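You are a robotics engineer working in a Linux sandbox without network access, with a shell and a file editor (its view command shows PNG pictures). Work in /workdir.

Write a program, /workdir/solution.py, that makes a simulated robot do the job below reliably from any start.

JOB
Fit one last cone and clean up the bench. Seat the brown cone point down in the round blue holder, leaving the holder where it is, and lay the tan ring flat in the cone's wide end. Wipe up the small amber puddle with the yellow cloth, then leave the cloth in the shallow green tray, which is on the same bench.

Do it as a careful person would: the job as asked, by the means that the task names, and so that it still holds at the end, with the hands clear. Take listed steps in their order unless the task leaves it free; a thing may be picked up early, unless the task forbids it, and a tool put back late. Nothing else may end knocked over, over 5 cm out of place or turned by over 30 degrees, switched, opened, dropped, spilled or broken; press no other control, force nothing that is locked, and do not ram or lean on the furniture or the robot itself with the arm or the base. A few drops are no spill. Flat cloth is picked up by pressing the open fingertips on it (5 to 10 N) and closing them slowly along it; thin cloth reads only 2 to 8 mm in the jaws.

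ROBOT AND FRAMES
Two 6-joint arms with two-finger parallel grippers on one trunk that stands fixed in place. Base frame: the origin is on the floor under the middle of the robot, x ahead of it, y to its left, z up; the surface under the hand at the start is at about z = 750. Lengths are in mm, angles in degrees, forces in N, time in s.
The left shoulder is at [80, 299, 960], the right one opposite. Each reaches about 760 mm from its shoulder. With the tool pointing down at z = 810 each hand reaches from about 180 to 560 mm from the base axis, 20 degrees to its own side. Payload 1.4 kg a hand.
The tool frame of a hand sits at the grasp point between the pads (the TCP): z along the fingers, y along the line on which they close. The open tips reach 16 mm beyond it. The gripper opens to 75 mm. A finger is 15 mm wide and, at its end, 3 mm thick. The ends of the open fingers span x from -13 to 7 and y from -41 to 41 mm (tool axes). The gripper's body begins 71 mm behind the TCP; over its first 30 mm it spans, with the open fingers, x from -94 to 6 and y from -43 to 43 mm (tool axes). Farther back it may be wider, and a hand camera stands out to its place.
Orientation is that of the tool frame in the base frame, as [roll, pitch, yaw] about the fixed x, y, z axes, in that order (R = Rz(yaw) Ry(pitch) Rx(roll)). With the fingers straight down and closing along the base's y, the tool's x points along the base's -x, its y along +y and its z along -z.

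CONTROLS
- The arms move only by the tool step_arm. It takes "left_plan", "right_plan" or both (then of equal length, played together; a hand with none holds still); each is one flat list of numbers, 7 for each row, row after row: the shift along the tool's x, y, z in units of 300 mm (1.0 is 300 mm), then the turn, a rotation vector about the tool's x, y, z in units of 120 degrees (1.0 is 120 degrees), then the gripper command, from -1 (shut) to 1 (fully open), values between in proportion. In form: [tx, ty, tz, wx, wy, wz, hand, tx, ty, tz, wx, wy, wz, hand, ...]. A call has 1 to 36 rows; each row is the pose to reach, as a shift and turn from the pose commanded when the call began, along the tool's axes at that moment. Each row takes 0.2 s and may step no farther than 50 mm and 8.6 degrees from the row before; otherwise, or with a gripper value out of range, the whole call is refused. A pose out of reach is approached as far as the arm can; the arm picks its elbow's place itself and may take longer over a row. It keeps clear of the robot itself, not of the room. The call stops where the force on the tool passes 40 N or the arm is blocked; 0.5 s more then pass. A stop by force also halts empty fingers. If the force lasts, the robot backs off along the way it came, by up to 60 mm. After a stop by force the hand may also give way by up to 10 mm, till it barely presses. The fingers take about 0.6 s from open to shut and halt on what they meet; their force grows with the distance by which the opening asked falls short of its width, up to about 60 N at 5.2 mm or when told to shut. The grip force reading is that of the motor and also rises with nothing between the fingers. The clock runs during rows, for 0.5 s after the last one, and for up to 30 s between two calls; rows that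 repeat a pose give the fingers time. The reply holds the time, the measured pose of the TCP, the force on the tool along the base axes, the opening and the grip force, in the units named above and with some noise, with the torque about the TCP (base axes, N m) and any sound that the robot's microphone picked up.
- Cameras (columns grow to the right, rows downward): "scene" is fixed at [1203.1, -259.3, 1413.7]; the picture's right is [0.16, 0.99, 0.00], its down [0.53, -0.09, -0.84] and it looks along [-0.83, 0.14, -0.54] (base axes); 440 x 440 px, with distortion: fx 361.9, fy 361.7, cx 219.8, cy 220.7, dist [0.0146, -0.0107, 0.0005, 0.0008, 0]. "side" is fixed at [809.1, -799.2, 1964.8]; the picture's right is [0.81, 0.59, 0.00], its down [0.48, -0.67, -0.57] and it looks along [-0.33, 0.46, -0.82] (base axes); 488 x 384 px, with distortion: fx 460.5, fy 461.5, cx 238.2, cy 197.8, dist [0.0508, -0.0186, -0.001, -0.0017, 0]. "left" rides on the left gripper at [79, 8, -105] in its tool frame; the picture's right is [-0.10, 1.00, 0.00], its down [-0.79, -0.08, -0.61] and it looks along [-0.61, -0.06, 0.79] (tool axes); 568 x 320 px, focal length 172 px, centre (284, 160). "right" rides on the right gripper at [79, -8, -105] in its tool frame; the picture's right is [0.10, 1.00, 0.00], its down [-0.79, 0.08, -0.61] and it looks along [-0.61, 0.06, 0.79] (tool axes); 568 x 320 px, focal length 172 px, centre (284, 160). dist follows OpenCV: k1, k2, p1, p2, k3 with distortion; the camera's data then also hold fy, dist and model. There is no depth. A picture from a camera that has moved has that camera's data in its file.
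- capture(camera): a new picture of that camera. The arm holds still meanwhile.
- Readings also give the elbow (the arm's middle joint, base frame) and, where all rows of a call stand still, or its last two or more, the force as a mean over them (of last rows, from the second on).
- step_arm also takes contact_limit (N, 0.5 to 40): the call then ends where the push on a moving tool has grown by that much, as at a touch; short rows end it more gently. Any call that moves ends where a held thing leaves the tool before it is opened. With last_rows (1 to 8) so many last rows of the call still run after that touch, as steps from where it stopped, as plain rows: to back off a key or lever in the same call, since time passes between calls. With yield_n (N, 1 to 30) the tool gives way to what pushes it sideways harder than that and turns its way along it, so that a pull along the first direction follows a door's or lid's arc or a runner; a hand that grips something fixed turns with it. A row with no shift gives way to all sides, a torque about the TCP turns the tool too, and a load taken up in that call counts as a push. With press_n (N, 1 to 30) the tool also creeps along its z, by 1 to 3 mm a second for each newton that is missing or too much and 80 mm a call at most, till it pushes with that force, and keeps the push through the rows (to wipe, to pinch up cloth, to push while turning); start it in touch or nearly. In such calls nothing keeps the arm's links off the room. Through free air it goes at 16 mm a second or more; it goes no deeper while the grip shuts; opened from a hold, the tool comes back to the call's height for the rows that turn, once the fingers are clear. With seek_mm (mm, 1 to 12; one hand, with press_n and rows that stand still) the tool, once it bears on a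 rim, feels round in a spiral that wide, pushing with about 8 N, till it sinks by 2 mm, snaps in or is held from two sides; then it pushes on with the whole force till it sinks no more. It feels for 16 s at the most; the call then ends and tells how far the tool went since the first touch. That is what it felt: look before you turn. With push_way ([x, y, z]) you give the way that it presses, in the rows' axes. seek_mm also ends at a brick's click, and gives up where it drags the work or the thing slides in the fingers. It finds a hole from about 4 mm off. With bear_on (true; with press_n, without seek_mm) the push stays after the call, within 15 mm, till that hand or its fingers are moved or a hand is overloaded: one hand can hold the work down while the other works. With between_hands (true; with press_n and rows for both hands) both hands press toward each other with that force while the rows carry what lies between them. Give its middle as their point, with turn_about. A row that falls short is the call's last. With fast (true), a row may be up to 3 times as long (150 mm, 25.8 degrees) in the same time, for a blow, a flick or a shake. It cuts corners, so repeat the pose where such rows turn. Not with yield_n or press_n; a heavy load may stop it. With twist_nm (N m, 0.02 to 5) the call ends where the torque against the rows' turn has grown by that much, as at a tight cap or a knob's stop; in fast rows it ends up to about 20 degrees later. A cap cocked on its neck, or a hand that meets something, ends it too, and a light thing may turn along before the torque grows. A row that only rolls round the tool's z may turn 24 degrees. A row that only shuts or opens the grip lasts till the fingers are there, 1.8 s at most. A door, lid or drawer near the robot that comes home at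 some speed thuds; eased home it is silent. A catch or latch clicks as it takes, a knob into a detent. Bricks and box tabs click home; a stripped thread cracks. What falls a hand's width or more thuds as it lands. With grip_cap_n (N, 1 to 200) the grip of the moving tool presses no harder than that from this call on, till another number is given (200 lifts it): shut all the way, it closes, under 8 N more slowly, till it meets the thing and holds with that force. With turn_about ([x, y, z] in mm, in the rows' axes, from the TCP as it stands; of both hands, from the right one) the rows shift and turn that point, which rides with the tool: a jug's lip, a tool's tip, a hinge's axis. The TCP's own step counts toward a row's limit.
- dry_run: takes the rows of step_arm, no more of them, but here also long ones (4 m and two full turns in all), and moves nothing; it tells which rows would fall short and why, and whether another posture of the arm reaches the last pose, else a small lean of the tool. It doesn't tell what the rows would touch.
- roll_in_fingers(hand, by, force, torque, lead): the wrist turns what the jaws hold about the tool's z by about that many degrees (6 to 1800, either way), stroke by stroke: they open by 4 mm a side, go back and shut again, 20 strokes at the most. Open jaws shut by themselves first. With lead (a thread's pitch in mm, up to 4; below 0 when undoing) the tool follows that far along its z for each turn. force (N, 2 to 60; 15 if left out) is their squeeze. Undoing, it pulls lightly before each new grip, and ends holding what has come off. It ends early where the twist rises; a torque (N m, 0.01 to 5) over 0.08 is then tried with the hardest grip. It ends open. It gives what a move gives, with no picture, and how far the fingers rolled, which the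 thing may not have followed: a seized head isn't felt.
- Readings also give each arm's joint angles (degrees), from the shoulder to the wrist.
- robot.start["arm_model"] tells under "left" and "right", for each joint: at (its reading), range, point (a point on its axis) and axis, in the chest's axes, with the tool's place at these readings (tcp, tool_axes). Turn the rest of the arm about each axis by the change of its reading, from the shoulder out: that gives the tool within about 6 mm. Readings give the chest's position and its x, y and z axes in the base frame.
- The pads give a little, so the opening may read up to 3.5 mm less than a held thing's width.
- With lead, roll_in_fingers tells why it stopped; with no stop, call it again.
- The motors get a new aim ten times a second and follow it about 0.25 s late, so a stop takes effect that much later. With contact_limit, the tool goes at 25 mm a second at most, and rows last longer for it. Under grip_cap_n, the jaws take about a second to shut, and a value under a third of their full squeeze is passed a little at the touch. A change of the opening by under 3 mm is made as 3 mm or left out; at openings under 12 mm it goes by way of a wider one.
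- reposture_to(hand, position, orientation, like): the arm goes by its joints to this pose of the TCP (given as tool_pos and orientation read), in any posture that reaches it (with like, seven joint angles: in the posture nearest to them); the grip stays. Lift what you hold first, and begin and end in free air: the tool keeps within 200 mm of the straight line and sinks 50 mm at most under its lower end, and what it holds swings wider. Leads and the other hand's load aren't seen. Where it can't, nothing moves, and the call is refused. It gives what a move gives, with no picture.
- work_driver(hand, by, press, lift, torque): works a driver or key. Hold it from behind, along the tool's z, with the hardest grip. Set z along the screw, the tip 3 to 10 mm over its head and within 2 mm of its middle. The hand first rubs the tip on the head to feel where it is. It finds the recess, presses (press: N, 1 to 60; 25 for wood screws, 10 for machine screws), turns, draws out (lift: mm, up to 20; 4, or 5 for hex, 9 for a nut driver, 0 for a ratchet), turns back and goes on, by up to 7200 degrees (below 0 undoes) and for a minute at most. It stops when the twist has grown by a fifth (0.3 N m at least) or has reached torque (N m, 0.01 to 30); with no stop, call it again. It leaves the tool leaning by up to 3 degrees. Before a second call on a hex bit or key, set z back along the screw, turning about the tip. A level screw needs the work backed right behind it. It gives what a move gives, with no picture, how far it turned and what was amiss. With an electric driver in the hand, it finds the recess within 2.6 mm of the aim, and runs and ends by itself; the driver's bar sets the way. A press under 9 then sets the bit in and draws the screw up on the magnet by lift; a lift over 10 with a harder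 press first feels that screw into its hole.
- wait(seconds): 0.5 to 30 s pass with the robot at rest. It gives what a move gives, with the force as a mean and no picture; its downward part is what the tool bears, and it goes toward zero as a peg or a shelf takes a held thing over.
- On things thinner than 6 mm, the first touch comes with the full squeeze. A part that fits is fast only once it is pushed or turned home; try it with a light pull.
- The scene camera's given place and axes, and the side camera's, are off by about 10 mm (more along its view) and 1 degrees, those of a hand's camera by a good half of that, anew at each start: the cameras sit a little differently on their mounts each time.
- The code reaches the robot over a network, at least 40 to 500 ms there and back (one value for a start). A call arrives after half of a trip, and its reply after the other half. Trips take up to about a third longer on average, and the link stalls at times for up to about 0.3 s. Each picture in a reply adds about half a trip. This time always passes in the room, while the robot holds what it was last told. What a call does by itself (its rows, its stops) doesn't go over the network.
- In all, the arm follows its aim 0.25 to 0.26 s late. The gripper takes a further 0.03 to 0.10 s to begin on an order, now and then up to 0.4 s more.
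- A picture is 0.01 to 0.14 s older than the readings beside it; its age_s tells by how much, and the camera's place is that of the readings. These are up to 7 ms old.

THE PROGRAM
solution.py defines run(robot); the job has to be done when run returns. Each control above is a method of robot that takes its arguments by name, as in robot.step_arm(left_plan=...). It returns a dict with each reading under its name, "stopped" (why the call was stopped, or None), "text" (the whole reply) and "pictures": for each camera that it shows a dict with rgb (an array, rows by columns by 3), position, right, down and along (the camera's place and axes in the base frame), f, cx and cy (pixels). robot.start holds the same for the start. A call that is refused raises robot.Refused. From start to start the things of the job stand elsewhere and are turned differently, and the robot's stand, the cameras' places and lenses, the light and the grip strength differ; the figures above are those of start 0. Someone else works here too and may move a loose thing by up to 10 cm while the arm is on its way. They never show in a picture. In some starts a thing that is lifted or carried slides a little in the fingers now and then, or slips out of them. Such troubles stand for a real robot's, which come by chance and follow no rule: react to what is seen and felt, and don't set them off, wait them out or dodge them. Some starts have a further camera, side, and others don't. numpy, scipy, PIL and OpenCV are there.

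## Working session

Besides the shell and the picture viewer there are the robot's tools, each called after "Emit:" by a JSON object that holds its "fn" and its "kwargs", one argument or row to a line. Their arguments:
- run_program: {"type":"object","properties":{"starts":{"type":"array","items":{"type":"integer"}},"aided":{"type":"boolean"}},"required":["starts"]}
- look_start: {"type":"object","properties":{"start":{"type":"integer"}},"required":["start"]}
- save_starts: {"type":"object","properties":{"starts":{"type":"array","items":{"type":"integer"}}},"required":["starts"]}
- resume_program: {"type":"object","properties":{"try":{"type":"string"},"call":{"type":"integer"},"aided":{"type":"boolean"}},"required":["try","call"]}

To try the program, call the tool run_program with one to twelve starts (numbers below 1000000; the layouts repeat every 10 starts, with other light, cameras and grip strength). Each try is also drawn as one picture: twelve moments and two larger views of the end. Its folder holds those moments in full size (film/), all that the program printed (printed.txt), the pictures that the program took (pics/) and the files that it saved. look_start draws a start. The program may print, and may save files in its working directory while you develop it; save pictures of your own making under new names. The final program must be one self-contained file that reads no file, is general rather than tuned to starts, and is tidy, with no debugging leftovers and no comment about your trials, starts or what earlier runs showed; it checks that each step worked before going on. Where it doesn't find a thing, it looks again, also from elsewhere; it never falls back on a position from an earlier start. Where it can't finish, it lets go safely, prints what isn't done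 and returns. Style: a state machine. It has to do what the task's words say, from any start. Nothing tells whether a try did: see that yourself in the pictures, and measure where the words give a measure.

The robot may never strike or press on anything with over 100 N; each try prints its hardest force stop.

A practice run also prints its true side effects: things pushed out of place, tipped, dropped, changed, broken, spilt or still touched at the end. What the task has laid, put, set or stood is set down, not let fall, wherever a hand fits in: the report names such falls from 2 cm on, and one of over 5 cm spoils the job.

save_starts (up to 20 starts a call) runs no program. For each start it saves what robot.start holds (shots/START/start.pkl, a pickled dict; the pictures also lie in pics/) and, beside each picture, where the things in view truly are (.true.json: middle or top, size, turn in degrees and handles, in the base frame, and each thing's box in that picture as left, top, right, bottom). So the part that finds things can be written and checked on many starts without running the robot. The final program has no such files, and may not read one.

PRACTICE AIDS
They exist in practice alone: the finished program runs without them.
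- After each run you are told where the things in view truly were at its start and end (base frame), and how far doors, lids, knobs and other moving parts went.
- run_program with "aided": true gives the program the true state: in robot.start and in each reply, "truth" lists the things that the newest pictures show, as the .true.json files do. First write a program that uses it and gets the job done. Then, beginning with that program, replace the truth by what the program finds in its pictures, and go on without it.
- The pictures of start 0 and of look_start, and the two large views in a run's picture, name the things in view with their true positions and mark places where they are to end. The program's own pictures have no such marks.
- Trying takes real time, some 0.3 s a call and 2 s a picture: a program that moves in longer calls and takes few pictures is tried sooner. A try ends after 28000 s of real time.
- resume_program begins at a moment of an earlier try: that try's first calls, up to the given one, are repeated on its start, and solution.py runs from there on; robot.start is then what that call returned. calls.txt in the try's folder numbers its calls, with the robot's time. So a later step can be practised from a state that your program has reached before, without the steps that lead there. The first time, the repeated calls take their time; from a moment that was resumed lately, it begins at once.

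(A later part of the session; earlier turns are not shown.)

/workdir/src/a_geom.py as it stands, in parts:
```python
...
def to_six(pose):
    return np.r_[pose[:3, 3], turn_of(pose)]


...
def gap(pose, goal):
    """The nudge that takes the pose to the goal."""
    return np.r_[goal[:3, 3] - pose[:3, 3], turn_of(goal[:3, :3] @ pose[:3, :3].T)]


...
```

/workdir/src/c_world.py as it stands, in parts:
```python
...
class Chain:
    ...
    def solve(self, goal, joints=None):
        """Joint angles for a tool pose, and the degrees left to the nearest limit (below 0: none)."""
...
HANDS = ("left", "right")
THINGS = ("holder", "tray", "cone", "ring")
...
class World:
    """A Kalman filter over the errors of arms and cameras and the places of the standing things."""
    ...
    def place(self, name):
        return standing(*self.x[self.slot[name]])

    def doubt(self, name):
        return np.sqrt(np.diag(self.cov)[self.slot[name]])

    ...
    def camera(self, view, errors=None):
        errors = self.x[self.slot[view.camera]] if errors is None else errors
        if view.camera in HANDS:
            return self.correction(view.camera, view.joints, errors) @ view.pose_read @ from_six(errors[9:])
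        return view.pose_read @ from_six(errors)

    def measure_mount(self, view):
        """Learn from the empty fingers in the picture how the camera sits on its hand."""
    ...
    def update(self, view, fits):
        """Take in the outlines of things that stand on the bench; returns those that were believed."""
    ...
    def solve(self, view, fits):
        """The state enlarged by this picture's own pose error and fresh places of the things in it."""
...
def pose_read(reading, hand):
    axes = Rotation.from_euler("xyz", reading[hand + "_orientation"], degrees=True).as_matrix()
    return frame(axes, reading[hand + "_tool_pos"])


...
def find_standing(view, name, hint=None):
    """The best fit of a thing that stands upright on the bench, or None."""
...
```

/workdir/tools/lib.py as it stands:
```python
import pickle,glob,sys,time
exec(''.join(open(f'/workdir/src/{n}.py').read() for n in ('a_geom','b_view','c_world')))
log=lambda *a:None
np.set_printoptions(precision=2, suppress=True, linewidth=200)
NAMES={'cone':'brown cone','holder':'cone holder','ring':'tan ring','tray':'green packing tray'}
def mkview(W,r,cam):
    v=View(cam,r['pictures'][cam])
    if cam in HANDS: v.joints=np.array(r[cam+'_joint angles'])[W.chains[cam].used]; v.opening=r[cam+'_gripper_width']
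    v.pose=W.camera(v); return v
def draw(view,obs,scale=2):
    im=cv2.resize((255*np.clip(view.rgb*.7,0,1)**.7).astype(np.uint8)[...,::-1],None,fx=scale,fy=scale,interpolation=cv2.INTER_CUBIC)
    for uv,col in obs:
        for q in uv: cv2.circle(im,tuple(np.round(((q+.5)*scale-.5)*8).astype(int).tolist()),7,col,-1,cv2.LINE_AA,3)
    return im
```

View /workdir/view/a.png

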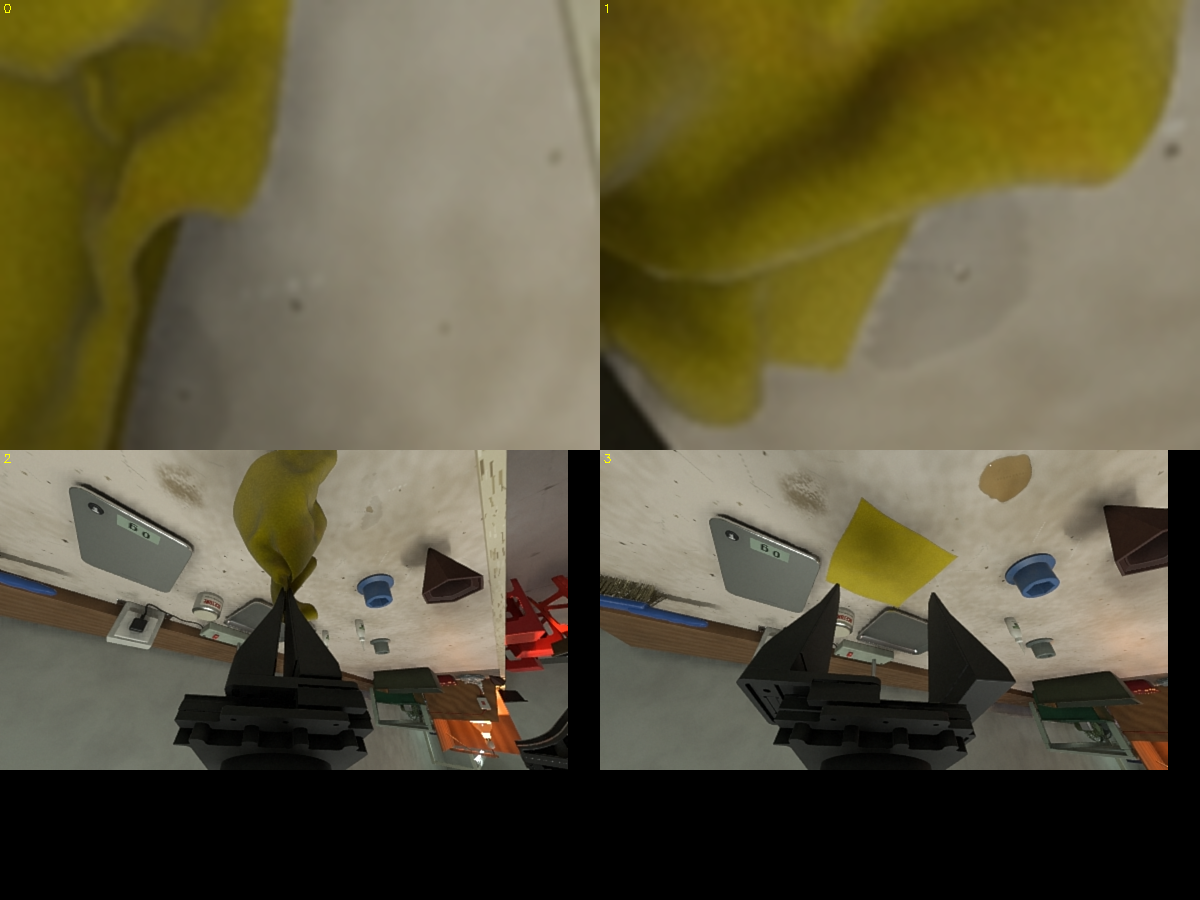

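```bash
cd /workdir; cat >> tools/lib.py <<'E'
def calls(run):
    C=pickle.load(open(f'/workdir/runs/{run}/calls.pkl','rb'))
    for n,kw,r in C:
        for p in (r.get('pictures') or {}).values(): p['rgb']=cv2.imdecode(p['rgb'],1)
    return C
def merged(run):
    last={}; out=[]
    for n,kw,r in calls(run): last={**last,'pictures':{},**r}; out.append((n,kw,last))
    return out
E
python3 - <<'E'
import sys; sys.path.insert(0,'tools')
from lib import *
M=merged('009_start0'); W=World(M[0][2])
for i,(n,kw,r) in enumerate(M[:22]):
    for cam in r['pictures']:
        v=mkview(W,r,cam)
        if i==0 and cam in HANDS: W.measure_mount(v); v.pose=W.camera(v)
        fits={n:f for n in THINGS for f in [find_standing(v,n,W.place(n) if n in W.known else None)] if f}
        if cam=='right':
            print(i,v.joints,'cam vs tool',to_six(inv(pose_read(r,'right')@W.mounts['right'])@v.pose_read),r['pictures'][cam].get('age_s'),W.x[W.slot['right']],W.doubt('right')[:6])
            for k,f in fits.items(): print('    ',k,gap(W.place(k),f.pose))
            if fits: print('    cost',W.solve(v,fits)[3:])
        W.update(v,fits)
E
```

```text
0 [45.5 19.9 78.5 82.  89.7 45.2] cam vs tool [ 0.  0. -0. -0.  0.  0.] 0.044 [ 0.    0.    0.    0.    0.    0.    0.    0.    0.   -0.01  3.11 -0.05 -0.04 -0.25 -0.45] [0.6 0.6 0.7 2.7 2.7 2.7]
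     holder [-20.86   0.81 -17.02  -1.37   1.95 -10.53]
     tray [28.01 -0.01 -2.38 -1.7   3.63  4.3 ]
     cone [-18.28 -10.23  -7.58  -1.11   3.14   3.18]
     ring [ -27.97  -15.75   -3.71   -8.8    -6.81 -119.41]
    cost ('ring', np.float64(0.7888075264777867))
3 [22.9 31.2 68.9 78.4 88.8 -0.8] cam vs tool [ 0.43  0.3  -0.15  0.01 -0.02 -0.02] 0.019 [ -0.03  -0.25  -0.17  -2.81   1.69   3.96 -16.2   -1.84  -1.07   0.14   2.92  -0.04  -0.14  -0.3   -0.43] [0.56 0.54 0.65 0.82 0.36 0.77]
     holder [-1.74 -1.37 -3.74 -0.93  0.09 -9.66]
     cone [-1.58 -2.35 -3.1  -0.4  -0.06 -0.94]
    cost ('holder', np.float64(0.1985246634249279))
5 [32.5 61.9 23.8 84.1 90.2  2.5] cam vs tool [ 0.37 -1.54  1.31  0.26 -0.03  0.05] 0.019 [  0.1   -0.28  -0.16  -2.64   1.41   4.19 -14.42  -2.06  -1.     0.22   2.38   0.01  -0.39  -0.34  -0.44] [0.49 0.5  0.65 0.75 0.27 0.61]
     holder [-26.82 -14.13 -35.23  -3.23   3.83  -0.82]
     cone [-26.23 -14.95 -25.    -4.24   2.27 -60.95]
    cost ('cone', np.float64(2.718527542052758))
7 [30.3 76.1 21.9 67.4 88.7 -4.3] cam vs tool [ 0.34 -0.54 -0.07  0.1   0.02  0.11] 0.049 [  0.1   -0.28  -0.16  -2.64   1.41   4.19 -14.42  -2.06  -1.     0.22   2.38   0.01  -0.39  -0.34  -0.44] [0.49 0.5  0.65 0.75 0.27 0.61]
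     holder [ -9.62  -3.59 -18.6   -2.06   2.6    2.25]
    cost ('holder', np.float64(2.0275779443225557))
15 [30.1 73.2 36.4 54.8 88.4 -4.8] cam vs tool [ 0.06 -0.26 -0.28 -0.08  0.02  0.1 ] 0.018 [  0.1   -0.28  -0.16  -2.64   1.41   4.19 -14.42  -2.06  -1.     0.22   2.38   0.01  -0.39  -0.34  -0.44] [0.49 0.5  0.65 0.75 0.27 0.61]
     holder [ 3.15  4.17  2.64 -0.3  -0.19 -8.14]
    cost ('holder', np.float64(0.49696756473820936))
17 [30.1 72.9 38.4 47.9 88.7 -4.5] cam vs tool [ 0.42  0.02 -0.37  0.02 -0.02  0.08] 0.039 [ -0.11   0.55  -0.18  -3.26   1.24   3.95 -16.91  -3.91   3.33   0.13   1.99   0.02  -0.58  -0.31  -0.46] [0.4  0.3  0.64 0.66 0.25 0.48]
     holder [-0.86  0.97 -1.69 -0.24 -0.08  9.07]
    cost ('holder', np.float64(0.15570866396512403))
20 [30.1 75.4 31.8 59.7 88.6 -4.5] cam vs tool [ 0.44 -0.43 -0.34 -0.06  0.   -0.  ] 0.037 [ -0.21   0.47  -0.16  -3.21   1.17   3.92 -17.07  -4.07   3.02   0.2    1.92   0.03  -0.62  -0.34  -0.46] [0.38 0.27 0.63 0.64 0.24 0.43]
     holder [-1.02 -0.66  0.25 -0.65  0.03  1.39]
    cost ('holder', np.float64(0.47197246123758835))
```

```bash
cd /workdir; cat > tools/t5.py <<'E'
import sys; sys.path.insert(0,'tools')
from lib import *
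for run in sys.argv[1:]:
  M=merged(run); W=World(M[0][2]); print(W.chains['right'].limits.T)
  for i,(n,kw,r) in enumerate(M):
    if n=='step_arm': print('      step',i,np.array(r['right_joint angles'])[W.chains['right'].used],r['right_elbow'])
    for cam in r['pictures']:
        v=mkview(W,r,cam)
        if i==0 and cam in HANDS: W.measure_mount(v); v.pose=W.camera(v)
        fits={n:f for n in THINGS for f in [find_standing(v,n,W.place(n) if n in W.known else None)] if f}
        if cam=='right' and i:
            print(i,v.joints,*[(k,gap(W.place(k),f.pose)[:5]) for k,f in fits.items()][:1],W.solve(v,fits)[4] if fits else '')
        W.update(v,fits)
E
python3 tools/t5.py 009_start8 009_start0 | head -75
```

```text
[[-148.  -88.    2.  -88.    2. -118.]
 [ 173.  118.  175.   88.  178.  118.]]
      step 1 [46.1 22.  70.3 87.4 89.6 45.9] [143.2, -213.9, 1204.9]
      step 2 [23.3 28.  73.6 74.2 89.9  1.4] [192.0, -243.2, 1192.8]
3 [23.3 28.  73.6 74.2 89.9  1.4] ('holder', array([ 1.8 , -3.29, -3.95, -1.41,  0.3 ])) 0.5206616598829604
      step 4 [33.5 49.2 44.4 71.7 92.3  6.5] [243.0, -179.0, 1132.9]
5 [33.5 49.2 44.4 71.7 92.3  6.5] ('holder', array([-0.4 ,  3.27,  0.27, -0.77,  0.06])) 0.8111129207388971
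      step 6 [28.7 76.  27.9 44.  90.3 -1.3] [302.1, -167.1, 1024.1]
7 [28.7 76.  27.9 44.  90.3 -1.3] ('holder', array([ 4.16,  2.6 ,  1.74,  0.03, -0.53])) 0.24317988695698053
      step 8 [28.7 76.  30.6 39.9 90.3 -1.3] [302.1, -167.1, 1024.1]
      step 9 [28.4 77.7 30.5 39.5 89.8 -1.7] [304.0, -168.0, 1016.0]
      step 10 [28.4 77.4 31.3 38.4 89.9 -1.7] [303.8, -168.0, 1016.9]
      step 11 [28.5 77.4 30.2 39.7 90.2 -1.6] [304.0, -167.0, 1018.0]
      step 12 [28.6 77.8 30.3 39.1 90.2 -1.5] [304.0, -167.0, 1015.8]
      step 13 [28.5 77.9 31.3 36.3 90.1 -1.5] [304.2, -167.1, 1014.9]
14 [28.5 77.9 31.3 36.3 90.1 -1.5] ('holder', array([ 1.58, 23.18, -3.98,  1.23, -0.33])) 0.2625305734342729
      step 15 [28.5 81.2 29.7 25.6 90.1 -1.4] [306.9, -166.1, 1000.0]
16 [28.5 81.2 29.7 25.6 90.1 -1.4] 
      step 18 [28.5 84.6 16.2 49.5 90.2 -1.4] [308.1, -164.8, 985.1]
19 [28.5 84.6 16.2 49.5 90.2 -1.4] ('holder', array([-3.35,  1.54, -1.66,  0.02, -0.11])) 0.11290979570093836
      step 21 [45.8 55.7 69.1 49.4 92.7 15.5] [226.0, -128.9, 1109.1]
22 [45.8 55.7 69.1 49.4 92.7 15.5] ('holder', array([-0.05,  7.03,  1.38,  0.23, -0.74])) 0.3454673285062883
      step 24 [46.  52.8 74.5 39.1 93.9 15.5] [219.9, -134.0, 1120.0]
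      step 25 [46.1 52.6 74.7 38.5 94.1 15.4] [219.1, -133.9, 1120.1]
[[-148.  -88.    2.  -88.    2. -118.]
 [ 173.  118.  175.   88.  178.  118.]]
      step 1 [45.5 19.9 78.5 82.1 89.7 45.2] [137.0, -221.9, 1207.9]
      step 2 [22.9 31.2 68.9 78.4 88.8 -0.8] [204.9, -239.0, 1185.9]
3 [22.9 31.2 68.9 78.4 88.8 -0.8] ('holder', array([-1.74, -1.37, -3.74, -0.93,  0.09])) 0.1985246634249279
      step 4 [32.5 61.9 23.8 84.1 90.2  2.5] [273.0, -164.1, 1083.9]
5 [32.5 61.9 23.8 84.1 90.2  2.5] ('holder', array([-26.82, -14.13, -35.23,  -3.23,   3.83])) 2.718527542052758
      step 6 [30.3 76.1 21.9 67.4 88.7 -4.3] [299.0, -161.1, 1024.1]
7 [30.3 76.1 21.9 67.4 88.7 -4.3] ('holder', array([ -9.62,  -3.59, -18.6 ,  -2.06,   2.6 ])) 2.0275779443225557
      step 8 [30.2 70.8 36.7 57.3 88.4 -4.6] [293.1, -164.1, 1047.0]
      step 9 [30.2 75.8 30.7 59.5 88.4 -4.6] [299.2, -161.0, 1025.0]
      step 10 [30.2 72.5 37.5 56.1 88.4 -4.6] [294.9, -163.2, 1038.9]
      step 11 [30.1 74.5 33.1 59.3 88.2 -5.1] [296.9, -162.1, 1029.9]
      step 12 [30.1 73.8 34.1 58.2 88.3 -4.9] [295.9, -162.8, 1034.0]
      step 13 [30.1 73.7 34.9 57.  88.4 -4.8] [297.0, -162.9, 1033.9]
      step 14 [30.1 73.2 36.4 54.8 88.4 -4.8] [295.9, -163.0, 1036.2]
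15 [30.1 73.2 36.4 54.8 88.4 -4.8] ('holder', array([ 3.15,  4.17,  2.64, -0.3 , -0.19])) 0.49696756473820936
      step 16 [30.1 72.9 38.4 47.9 88.7 -4.5] [296.1, -163.0, 1038.2]
17 [30.1 72.9 38.4 47.9 88.7 -4.5] ('holder', array([-0.86,  0.97, -1.69, -0.24, -0.08])) 0.15570866396512403
      step 19 [30.1 75.4 31.8 59.7 88.6 -4.5] [297.9, -162.1, 1026.0]
20 [30.1 75.4 31.8 59.7 88.6 -4.5] ('holder', array([-1.02, -0.66,  0.25, -0.65,  0.03])) 0.47197246123758835
      step 22 [49.2 44.9 87.4 42.  91.2 14.1] [195.0, -144.0, 1146.9]
23 [49.2 44.9 87.4 42.  91.2 14.1] ('cone', array([-3.49,  1.26,  3.47,  0.16,  0.18])) 0.19658480351940652
      step 25 [49.6 44.6 89.5 34.4 93.5 14. ] [193.0, -143.9, 1148.0]
      step 26 [49.6 44.6 89.5 34.5 93.5 14.1] [193.0, -143.9, 1148.0]
      step 27 [49.7 50.3 45.1 71.6 89.  -4.6] [204.0, -130.1, 1129.0]
28 [49.7 50.3 45.1 71.6 89.  -4.6] ('holder', array([ 0.8 ,  3.62,  1.85,  1.08, -0.01])) 0.1866429585934111
      step 30 [41.8 77.2 26.6 70.5 88.5 -4.8] [266.9, -115.1, 1017.9]
      step 31 [41.5 72.4 35.2 66.4 88.5 -4.5] [262.9, -119.7, 1040.1]
      step 32 [41.6 73.1 32.2 67.4 88.5 -4.5] [264.0, -119.1, 1037.2]
      step 33 [41.7 73.9 31.9 67.6 88.9 -4.5] [264.1, -118.0, 1033.1]
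      step 34 [41.6 74.3 33.5 66.1 88.8 -4.6] [265.2, -118.2, 1032.1]
      step 35 [41.6 73.7 34.7 65.4 88.7 -4.5] [263.9, -117.9, 1034.2]
36 [41.6 73.7 34.7 65.4 88.7 -4.5] ('holder', array([-0.82,  3.65,  1.4 , -0.12, -0.31])) 0.2908818843700321
      step 37 [41.7 73.  36.4 61.7 88.4 -4.4] [263.0, -118.9, 1037.0]
38 [41.7 73.  36.4 61.7 88.4 -4.4] ('holder', array([-1.78,  0.  ,  0.29, -0.51,  0.05])) 0.4119791846663155
      step 40 [41.5 64.8 47.7 60.2 88.5 -4.5] [254.0, -128.0, 1072.0]
41 [41.5 64.8 47.7 60.2 88.5 -4.5] ('holder', array([ 0.48,  1.23,  2.18, -0.11, -0.45])) 0.31999210511903364
      step 43 [36.4 35.3 65.2 59.5 88.5 -4.6] [198.9, -198.2, 1176.2]
44 [36.4 35.3 65.2 59.5 88.5 -4.6] ('holder', array([ 3.49, -0.23, -0.86, -0.3 ,  0.1 ])) 0.26980483768581015
```

```bash
cd /workdir && ls && wc -l src/*.py tools/*.py && cat src/a_geom.py
```

```text
pics
runs
shots
solution.py
src
start0
tools
view
  147 src/a_geom.py
  237 src/b_view.py
   40 src/base0.py
  256 src/c_world.py
  120 src/d_arm.py
   17 src/exp1.py
   34 src/exp2.py
   13 src/exp3.py
   47 src/x1.py
   67 src/x2.py
   49 src/x3.py
   36 src/z_dev.py
    7 tools/build.py
   43 tools/calib1.py
   46 tools/calib2.py
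   12 tools/calib3.py
   20 tools/calib4.py
   16 tools/cols.py
   23 tools/cols2.py
    7 tools/crop.py
   52 tools/fing.py
   16 tools/fric.py
   19 tools/handz.py
   25 tools/holdershape.py
   37 tools/kin.py
   23 tools/lib.py
   14 tools/mont.py
   12 tools/plot.py
   39 tools/ringcal.py
   20 tools/ringshape.py
   16 tools/ringz.py
   18 tools/t1.py
   18 tools/t2.py
   26 tools/t3.py
   37 tools/t4.py
   13 tools/t5.py
   37 tools/traycal.py
   13 tools/truth.py
   96 tools/vis0.py
   14 tools/zoom.py
 1782 total
"""Seat the cone in its holder, lay the ring in it, wipe up the puddle, put the cloth in the tray.

Things are found by colour and measured by fitting their outlines.  The same outlines calibrate the
arms and cameras as the job goes on, so that all moves are planned in true bench coordinates.
Lengths are in mm, angles in degrees; a pose is a 4 x 4 matrix.
"""
from collections import namedtuple

import cv2
import numpy as np
from numpy.linalg import inv, norm
from scipy import ndimage
from scipy.spatial.transform import Rotation

BENCH = 750.0
UP = np.array([0.0, 0.0, 1.0])


class Trouble(Exception):
    """A step cannot be carried on with."""


# ---------------------------------------------------------------- geometry

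def turn(vector):
    return cv2.Rodrigues(np.radians(np.asarray(vector, float)))[0]


def turn_of(matrix):
    return Rotation.from_matrix(matrix[:3, :3]).as_rotvec(degrees=True)


def frame(axes=np.eye(3), at=(0, 0, 0)):
    pose = np.eye(4)
    pose[:3, :3], pose[:3, 3] = axes, at
    return pose


def shift(x=0.0, y=0.0, z=0.0):
    return frame(at=(x, y, z))


def spin(x=0.0, y=0.0, z=0.0):
    return frame(turn((x, y, z)))


def from_six(six):
    return frame(turn(six[3:]), six[:3])


def to_six(pose):
    return np.r_[pose[:3, 3], turn_of(pose)]


def nudged(pose, six):
    """The pose shifted, and turned about its own origin, along the base axes."""
    return frame(turn(six[3:]) @ pose[:3, :3], pose[:3, 3] + six[:3])


def gap(pose, goal):
    """The nudge that takes the pose to the goal."""
    return np.r_[goal[:3, 3] - pose[:3, 3], turn_of(goal[:3, :3] @ pose[:3, :3].T)]


def carry(pose, points):
    return np.asarray(points, float) @ pose[:3, :3].T + pose[:3, 3]


def standing(x, y, yaw, z=BENCH):
    return frame(turn((0, 0, yaw)), (x, y, z))


def pointing_down(at, yaw=0.0, lean=0.0):
    """A tool pose; the fingers lean forward, away from the hand's camera."""
    return frame(turn((0, 0, yaw)) @ np.diag([-1.0, 1.0, -1.0]) @ turn((0, -lean, 0)), at)


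def bearing(vector):
    return np.degrees(np.arctan2(vector[1], vector[0]))


def heading(angle):
    return np.array([np.cos(np.radians(angle)), np.sin(np.radians(angle)), 0.0])


def tilt_of(pose):
    return np.degrees(np.arccos(np.clip(pose[2, 2], -1, 1)))


def wrapped(angle, period=360.0):
    return (angle + period / 2) % period - period / 2


def slopes(function, x, step=1e-3):
    """A function's value and its Jacobian."""
    value = function(x)
    return value, np.array([(function(x + step * e) - value) / step for e in np.eye(len(x))]).T


# ---------------------------------------------------------------- shapes

def polygon(radius, z, sides=6, first=0.0):
    return np.array([radius * heading(first + 360 * k / sides) + z * UP for k in range(sides)])


def rounded_box(half_x, half_y, radius, z):
    return np.array([radius * heading(90 * k + a) + (sx * (half_x - radius), sy * (half_y - radius), z)
                     for k, (sx, sy) in enumerate(((1, 1), (-1, 1), (-1, -1), (1, -1)))
                     for a in range(0, 91, 15)])


def bulging_hexagon(corners, flats, z):
    """Six arcs, from the distances of their ends and of their middles."""
    ends = polygon(1, 0) * np.c_[corners] + z * UP
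    middles = polygon(1, 0, first=30) * np.c_[flats] + z * UP
    return np.concatenate([ends * (1 - t) * (1 - 2 * t) + middles * 4 * t * (1 - t)
                           + np.roll(ends, -1, 0) * t * (2 * t - 1) for t in (0, .2, .4, .6, .8)])


CONE_HEIGHT, CONE_FLAT, CONE_SLOPE = 99.0, 35.3, 19.0
RING_HEIGHT, RING_WIDTH = 16.0, 58.0
HOLDER_HEIGHT = 52.0
TRAY_HALF, TRAY_HEIGHT = np.array([129.0, 154.0]), 52.0

# Convex parts in the thing's own frame (origin under its middle), the turn that leaves it alike,
# and the pixels by which its edge shows inside its true outline.
Shape = namedtuple("Shape", "parts period inset")
SHAPES = {
    "cone": Shape([np.r_[polygon(40.6, CONE_HEIGHT), polygon(2.1, 0)]], 60, 0.3),
    "holder": Shape([np.r_[polygon(40.2, 0, 48), polygon(40.2, 7.2, 48)],
                     np.r_[polygon(27.7, 0, 48), polygon(27.7, HOLDER_HEIGHT, 48)]], 60, 0.3),
    "socket": Shape([polygon(21.6, HOLDER_HEIGHT)], 60, 0.3),
    "ring": Shape([np.r_[bulging_hexagon([33.7, 32.1, 32.3, 32.2, 33.7, 30.6],
                                         [30.0, 29.4, 29.0, 30.5, 28.7, 29.4], 14.4),
                         polygon(21.3, 0, 24)]], 60, 0.1),
    "tray": Shape([np.r_[rounded_box(*TRAY_HALF, 20, TRAY_HEIGHT), rounded_box(*TRAY_HALF, 20, 50),
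                         rounded_box(*TRAY_HALF - 22, 12, 0)]], 180, -0.3),
}

# A finger's outline as its hand's camera sees it, in tool axes, y counted from the pad's face.
FINGER = np.array([(7.7, 12.9, -30.5), (7.7, 6.9, -16.5), (7.7, 5.0, -8.5), (7.7, 3.7, -0.5),
                   (7.7, 2.6, 5.5), (7.7, 1.5, 11.5), (5.8, 0.2, 14.5), (-3.5, -0.2, 14.5),
                   (-7.0, -0.1, 11.5), (-13.3, 0.1, 5.5), (-19.1, 0.3, -0.5), (-26.6, 0.6, -10.5),
                   (-34.4, 0.8, -20.5), (-46.1, 1.3, -35.5)])
TIP = 16.0
```

```bash
cd /workdir && cat src/b_view.py
```

```text
# ---------------------------------------------------------------- pictures

# Hue range and least strength, in the plane of log(R/G) and log(G/B) measured from the bench.
COLOURS = {"cone": (-30, 27, 0.13), "ring": (33, 61, 0.13), "puddle": (61, 79, 0.17),
           "cloth": (79, 100, 0.40), "tray": (135, 180, 0.25), "holder": (-155, -110, 0.20)}
# The mix of R, G and B that rises where a thing ends; shadows don't show in the coloured mixes.
BRIGHTNESS = (0.3, 0.59, 0.11)
EDGE_MIX = {"ring": (-1.6, 0.0, 1.6), "tray": (1.0, -1.0, 0.0)}

CENTRE_SHIFT=np.array([0.2,0.5])
Edges = namedtuple("Edges", "points pixels normals")
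Fit = namedtuple("Fit", "pose edges match seen")


class View:
    """One picture, its lens, the camera's pose as read and the colour of each pixel."""

    def __init__(self, camera, picture):
        self.camera = camera
        rgb = np.asarray(picture["rgb"], np.float32)
        self.size = np.array(rgb.shape[1::-1])
        self.focal = np.array([picture["f"], picture.get("fy", picture["f"])], float)
        self.centre = np.array([picture["cx"], picture["cy"]], float) - CENTRE_SHIFT
        self.lens = np.array(picture.get("dist", np.zeros(5)), float)
        u, _, vt = np.linalg.svd(np.array([picture["right"], picture["down"], picture["along"]]).T)
        self.pose_read = frame(u @ vt, picture["position"])
        self.pose = self.pose_read
        self.joints = self.opening = None

        logs = np.log(cv2.GaussianBlur(rgb, (0, 0), 1.0) + 6)
        light, red, yellow = logs.mean(2), logs[..., 0] - logs[..., 1], logs[..., 1] - logs[..., 2]
        pale = (np.abs(red) < 0.25) & (np.abs(yellow) < 0.3)
        bench = pale & (light >= np.percentile(light[pale], 60))
        self.rgb = rgb / np.median(rgb[bench], axis=0)
        self.light, red, yellow = (x - np.median(x[bench]) for x in (light, red, yellow))
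        hue, strength = np.degrees(np.arctan2(yellow, red)), np.hypot(red, yellow)
        self.masks = {name: (hue > low) & (hue <= high) & (strength > least)
                      for name, (low, high, least) in COLOURS.items()}
        wide = cv2.GaussianBlur(red, (0, 0), 1.5)
        self.masks["cone"] = (self.masks["cone"] | (self.light < -1.7)) & (wide > 0.12) & (self.light < -0.7)
        for name in ("ring", "puddle", "tray", "holder", "cloth"):
            self.masks[name] &= (self.light > -2.0) & ~self.masks["cone"]
        coloured = np.any(list(self.masks.values()), axis=0)
        self.masks["finger"] = (self.light < -0.85) & ~coloured
        self.bare = ~coloured & ~self.masks["finger"]

    def project(self, points):
        """Pixels of points given in the camera's frame."""
        x = points[:, :2] / np.maximum(points[:, 2:], 1.0)
        if self.lens.any():
            k1, k2, p1, p2, k3 = self.lens
            (u, v), r2 = x.T, np.minimum((x ** 2).sum(1), 1.5)
            gain = 1 + k1 * r2 + k2 * r2 ** 2 + k3 * r2 ** 3
            x = np.c_[u * gain + 2 * p1 * u * v + p2 * (r2 + 2 * u * u),
                      v * gain + p1 * (r2 + 2 * v * v) + 2 * p2 * u * v]
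        return x * self.focal + self.centre

    def pixels_of(self, points):
        return self.project(carry(inv(self.pose), points))

    def on_level(self, pixels, z):
        """Where the rays through these pixels meet the level z."""
        x = (np.asarray(pixels, float).reshape(-1, 2) - self.centre) / self.focal
        if self.lens.any():
            x = cv2.undistortPoints(x[:, None], np.eye(3), self.lens)[:, 0]
        rays = np.c_[x, np.ones(len(x))] @ self.pose[:3, :3].T
        return self.pose[:3, 3] + rays * (z - self.pose[2, 3]) / np.minimum(rays[:, 2:], -1e-3)

    def inside(self, pixels, margin=3):
        return ((pixels >= margin) & (pixels <= self.size - 1 - margin)).all(-1)

    @staticmethod
    def sample(image, pixels):
        pixels = pixels.astype(np.float32).reshape(len(pixels), -1, 2)
        return cv2.remap(image.astype(np.float32), pixels[..., 0], pixels[..., 1], cv2.INTER_LINEAR,
                         borderMode=cv2.BORDER_REPLICATE)

    def blobs(self, name, least=12):
        """Masks of the connected patches of a colour, the largest first."""
        mask = cv2.morphologyEx(self.masks[name].astype(np.uint8), cv2.MORPH_OPEN, np.ones((3, 3)))
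        count, labels, stats, _ = cv2.connectedComponentsWithStats(mask)
        order = sorted(range(1, count), key=lambda k: -stats[k, cv2.CC_STAT_AREA])
        return [labels == k for k in order[:12] if stats[k, cv2.CC_STAT_AREA] >= least]

    def silhouette(self, name, pose):
        image = np.zeros(self.light.shape, np.uint8)
        for part in SHAPES[name].parts:
            pixels = np.clip(self.pixels_of(carry(pose, part)), -3000, 3000)
            cv2.fillConvexPoly(image, cv2.convexHull(np.round(pixels * 8).astype(np.int32)), 1, shift=3)
        return image > 0

    def outline(self, name, relative):
        """Points of a thing that lie on its outline, and the outward normals there."""
        parts = [(part, carry(relative, part)) for part in SHAPES[name].parts]
        if min(near[:, 2].min() for _, near in parts) < 15:
            return np.zeros((0, 3)), np.zeros((0, 2))
        hulls = [cv2.convexHull(self.project(near).astype(np.float32), returnPoints=False)[:, 0]
                 for _, near in parts]
        shapes = [self.project(near[hull]) for (_, near), hull in zip(parts, hulls)]
        points, normals = [], []
        for (part, near), hull, corners in zip(parts, hulls, shapes):
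            sides = np.roll(corners, -1, 0) - corners
            lengths = np.maximum(norm(sides, axis=1), 1e-6)
            ends = np.cumsum(lengths)
            along = np.arange(0.5, ends[-1], max(2.0, ends[-1] / 150))
            k = np.searchsorted(ends, along)
            t = (1 - (ends[k] - along) / lengths[k])[:, None]
            pixels = corners[k] + sides[k] * t
            normal = sides[k, ::-1] * (1, -1) / lengths[k, None]
            normal *= np.sign(((pixels - corners.mean(0)) * normal).sum(1))[:, None]
            free = np.ones(len(k), bool)
            for other in shapes:
                if other is not corners:
                    free &= [cv2.pointPolygonTest(other.astype(np.float32), tuple(p), True) < -2 for p in pixels]
            first, second = hull[k], np.roll(hull, -1)[k]
            t = t * near[first, 2:] / (t * near[first, 2:] + (1 - t) * near[second, 2:])
            points.append((part[first] * (1 - t) + part[second] * t)[free])
            normals.append(normal[free])
        return np.concatenate(points), np.concatenate(normals)

    def edges(self, name, relative, points, normals, reach):
        """The edges in the picture that lie nearest to these points of an outline."""
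        if not len(points):
            return Edges(points, normals, normals)
        pixels = self.project(carry(relative, points))
        start, good = np.zeros(len(pixels)), np.ones(len(pixels), bool)
        if name != "socket":
            t = np.arange(-reach - 1, reach + 1.01, 0.5)
            within = self.sample(self.masks[name], pixels[:, None] + normals[:, None] * t[:, None]) > 0.5
            cost = np.where(within[:, :-1] & ~within[:, 1:], np.abs(t[:-1]), np.inf)
            start, good = t[cost.argmin(1)] + 0.25, np.isfinite(cost.min(1))
        t = np.arange(-4, 4.01, 0.25)
        line = pixels[:, None] + normals[:, None] * (start[:, None] + t)[..., None]
        image = self.rgb @ np.float32(EDGE_MIX.get(name, BRIGHTNESS))
        sideways = normals[:, None, ::-1] * (1, -1)
        profile = np.mean([self.sample(image, line + sideways * k) for k in (-1, 0, 1)], axis=0)
        rise = ndimage.gaussian_filter1d(profile, 2.0, axis=1, order=1) * (np.abs(t) < 2.3)
        k, rows = rise.argmax(1).clip(1, len(t) - 2), np.arange(len(pixels))
        before, peak, after = rise[rows, k - 1], rise[rows, k], rise[rows, k + 1]
        good &= (peak > (0.004 if name == "socket" else 0.008)) & (before > 0) & (after > 0)
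        fine = np.clip(0.5 * (before - after) / np.minimum(before - 2 * peak + after, -1e-9), -1, 1)
        found = pixels + normals * (start + t[k] + 0.25 * fine)[:, None]
        good &= self.inside(found)
        beyond = found + 3 * normals
        if name == "socket":
            for side in (beyond, found - 2 * normals):
                good &= self.sample(self.masks["holder"], side)[:, 0] > 0.9
        elif name in EDGE_MIX:
            good &= self.sample(self.light, beyond)[:, 0] > -1.25
        else:
            good &= self.sample(self.light, beyond)[:, 0] > -0.7
        inset = SHAPES[name].inset if name in SHAPES else 0.0
        return Edges(points[good], (found + inset * normals)[good], normals[good])

    def misfit(self, relative, edges):
        return ((self.project(carry(relative, edges.points)) - edges.pixels) * edges.normals).sum(1)

    def thing_edges(self, name, pose, reach):
        relative = inv(self.pose) @ pose
        return self.edges(name, relative, *self.outline(name, relative), reach)

    def finger_edges(self, relative, reach):
        """Edges of both fingers; relative is the tool's pose in the camera's frame."""
        points, normals = [], []
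        corners = FINGER if self.opening > 30 else FINGER[:7]
        for side in (1, -1):
            line = (corners + (0, self.opening / 2, 0)) * (1, side, 1)
            pixels = self.project(carry(relative, line))
            for k in range(len(line) - 1):
                step = pixels[k + 1] - pixels[k]
                count = max(1, int(norm(step) / 1.5))
                points += [line[k] + (line[k + 1] - line[k]) * (j + 0.5) / count for j in range(count)]
                normals += [side * step[::-1] * (-1, 1) / norm(step)] * count
        return self.edges("finger", relative, np.array(points), np.array(normals), reach)

    def agreement(self, name, pose):
        """How well a thing's silhouette and its colour overlap, and what share of it shows."""
        shape, colour = self.silhouette(name, pose), self.masks[name]
        both = (shape & colour).sum()
        if both < 10:
            return 0.0, 0.0
        inner = cv2.erode(shape.astype(np.uint8), np.ones((3, 3))) > 0
        outer = cv2.dilate(shape.astype(np.uint8), np.ones((5, 5))) > 0
        _, labels = cv2.connectedComponents(colour.astype(np.uint8))
        spill = np.isin(labels, np.unique(labels[inner & colour])) & ~outer
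        whole = sum(cv2.contourArea(cv2.convexHull(self.pixels_of(carry(pose, part)).astype(np.float32)))
                    for part in SHAPES[name].parts[:1])
        return both / (both + (inner & self.bare).sum() + spill.sum()), both / max(whole, shape.sum())

    def fit(self, name, guess, spread, reaches=(10, 6, 4, 3, 2, 2)):
        """Fit a thing's outline from a guessed pose; spread is the doubt in its six directions."""
        six, to_camera = np.zeros(6), inv(self.pose)
        for reach in reaches:
            edges = self.thing_edges(name, nudged(guess, six), reach)
            if len(edges.points) < 10:
                return Fit(guess, edges, 0.0, 0.0)
            six = refine(lambda x: self.misfit(to_camera @ nudged(guess, x), edges), six, spread, reach)
        pose = nudged(guess, six)
        close = 1 / (1 + self.misfit(to_camera @ pose, edges) ** 2)
        match, seen = self.agreement(name, pose)
        return Fit(pose, edges, match * close.mean(), seen)

    def best_corner(self, fit, spread):
        """The ring's corners are not quite alike: try each of them in the first one's place."""
        fits = [self.fit("ring", fit.pose @ spin(z=angle), spread, (3, 2, 2)) for angle in range(0, 360, 60)]
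        return max(fits, key=lambda fit: fit.match)

    def socket_edges(self, holder):
        """The turn of the holder's six-sided socket and its edges, if they show."""
        best = None
        for angle in range(0, 60, 4):
            pose = holder @ spin(z=angle)
            edges = self.thing_edges("socket", pose, 2)
            off = np.abs(self.misfit(inv(self.pose) @ pose, edges))
            score = np.exp(-off ** 2 / 0.5).sum()
            if best is None or score > best[0]:
                best = score, pose, edges
        score, pose, edges = best
        total = len(self.outline("socket", inv(self.pose) @ pose)[0])
        return (pose, edges) if total >= 28 and score > 0.4 * total else None


def edge_weights(misfit, scale=0.4):
    """Robust weights; neighbouring points of an outline err alike, so many count as few."""
    return 1 / (1 + (misfit / scale) ** 2) / 0.3 ** 2 / max(1.0, len(misfit) / 14)


def refine(misfit, x, spread, reach):
    """A few robust Gauss-Newton steps, with x held to zero as firmly as spread says."""
    prior = np.diag(1 / np.square(np.asarray(spread, float)))
    for _ in range(3):
        value, jacobian = slopes(misfit, x)
        weighted = jacobian.T * edge_weights(value, 0.2 * reach)
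        x = x - np.linalg.solve(weighted @ jacobian + prior, weighted @ value + prior @ x)
    return x
```

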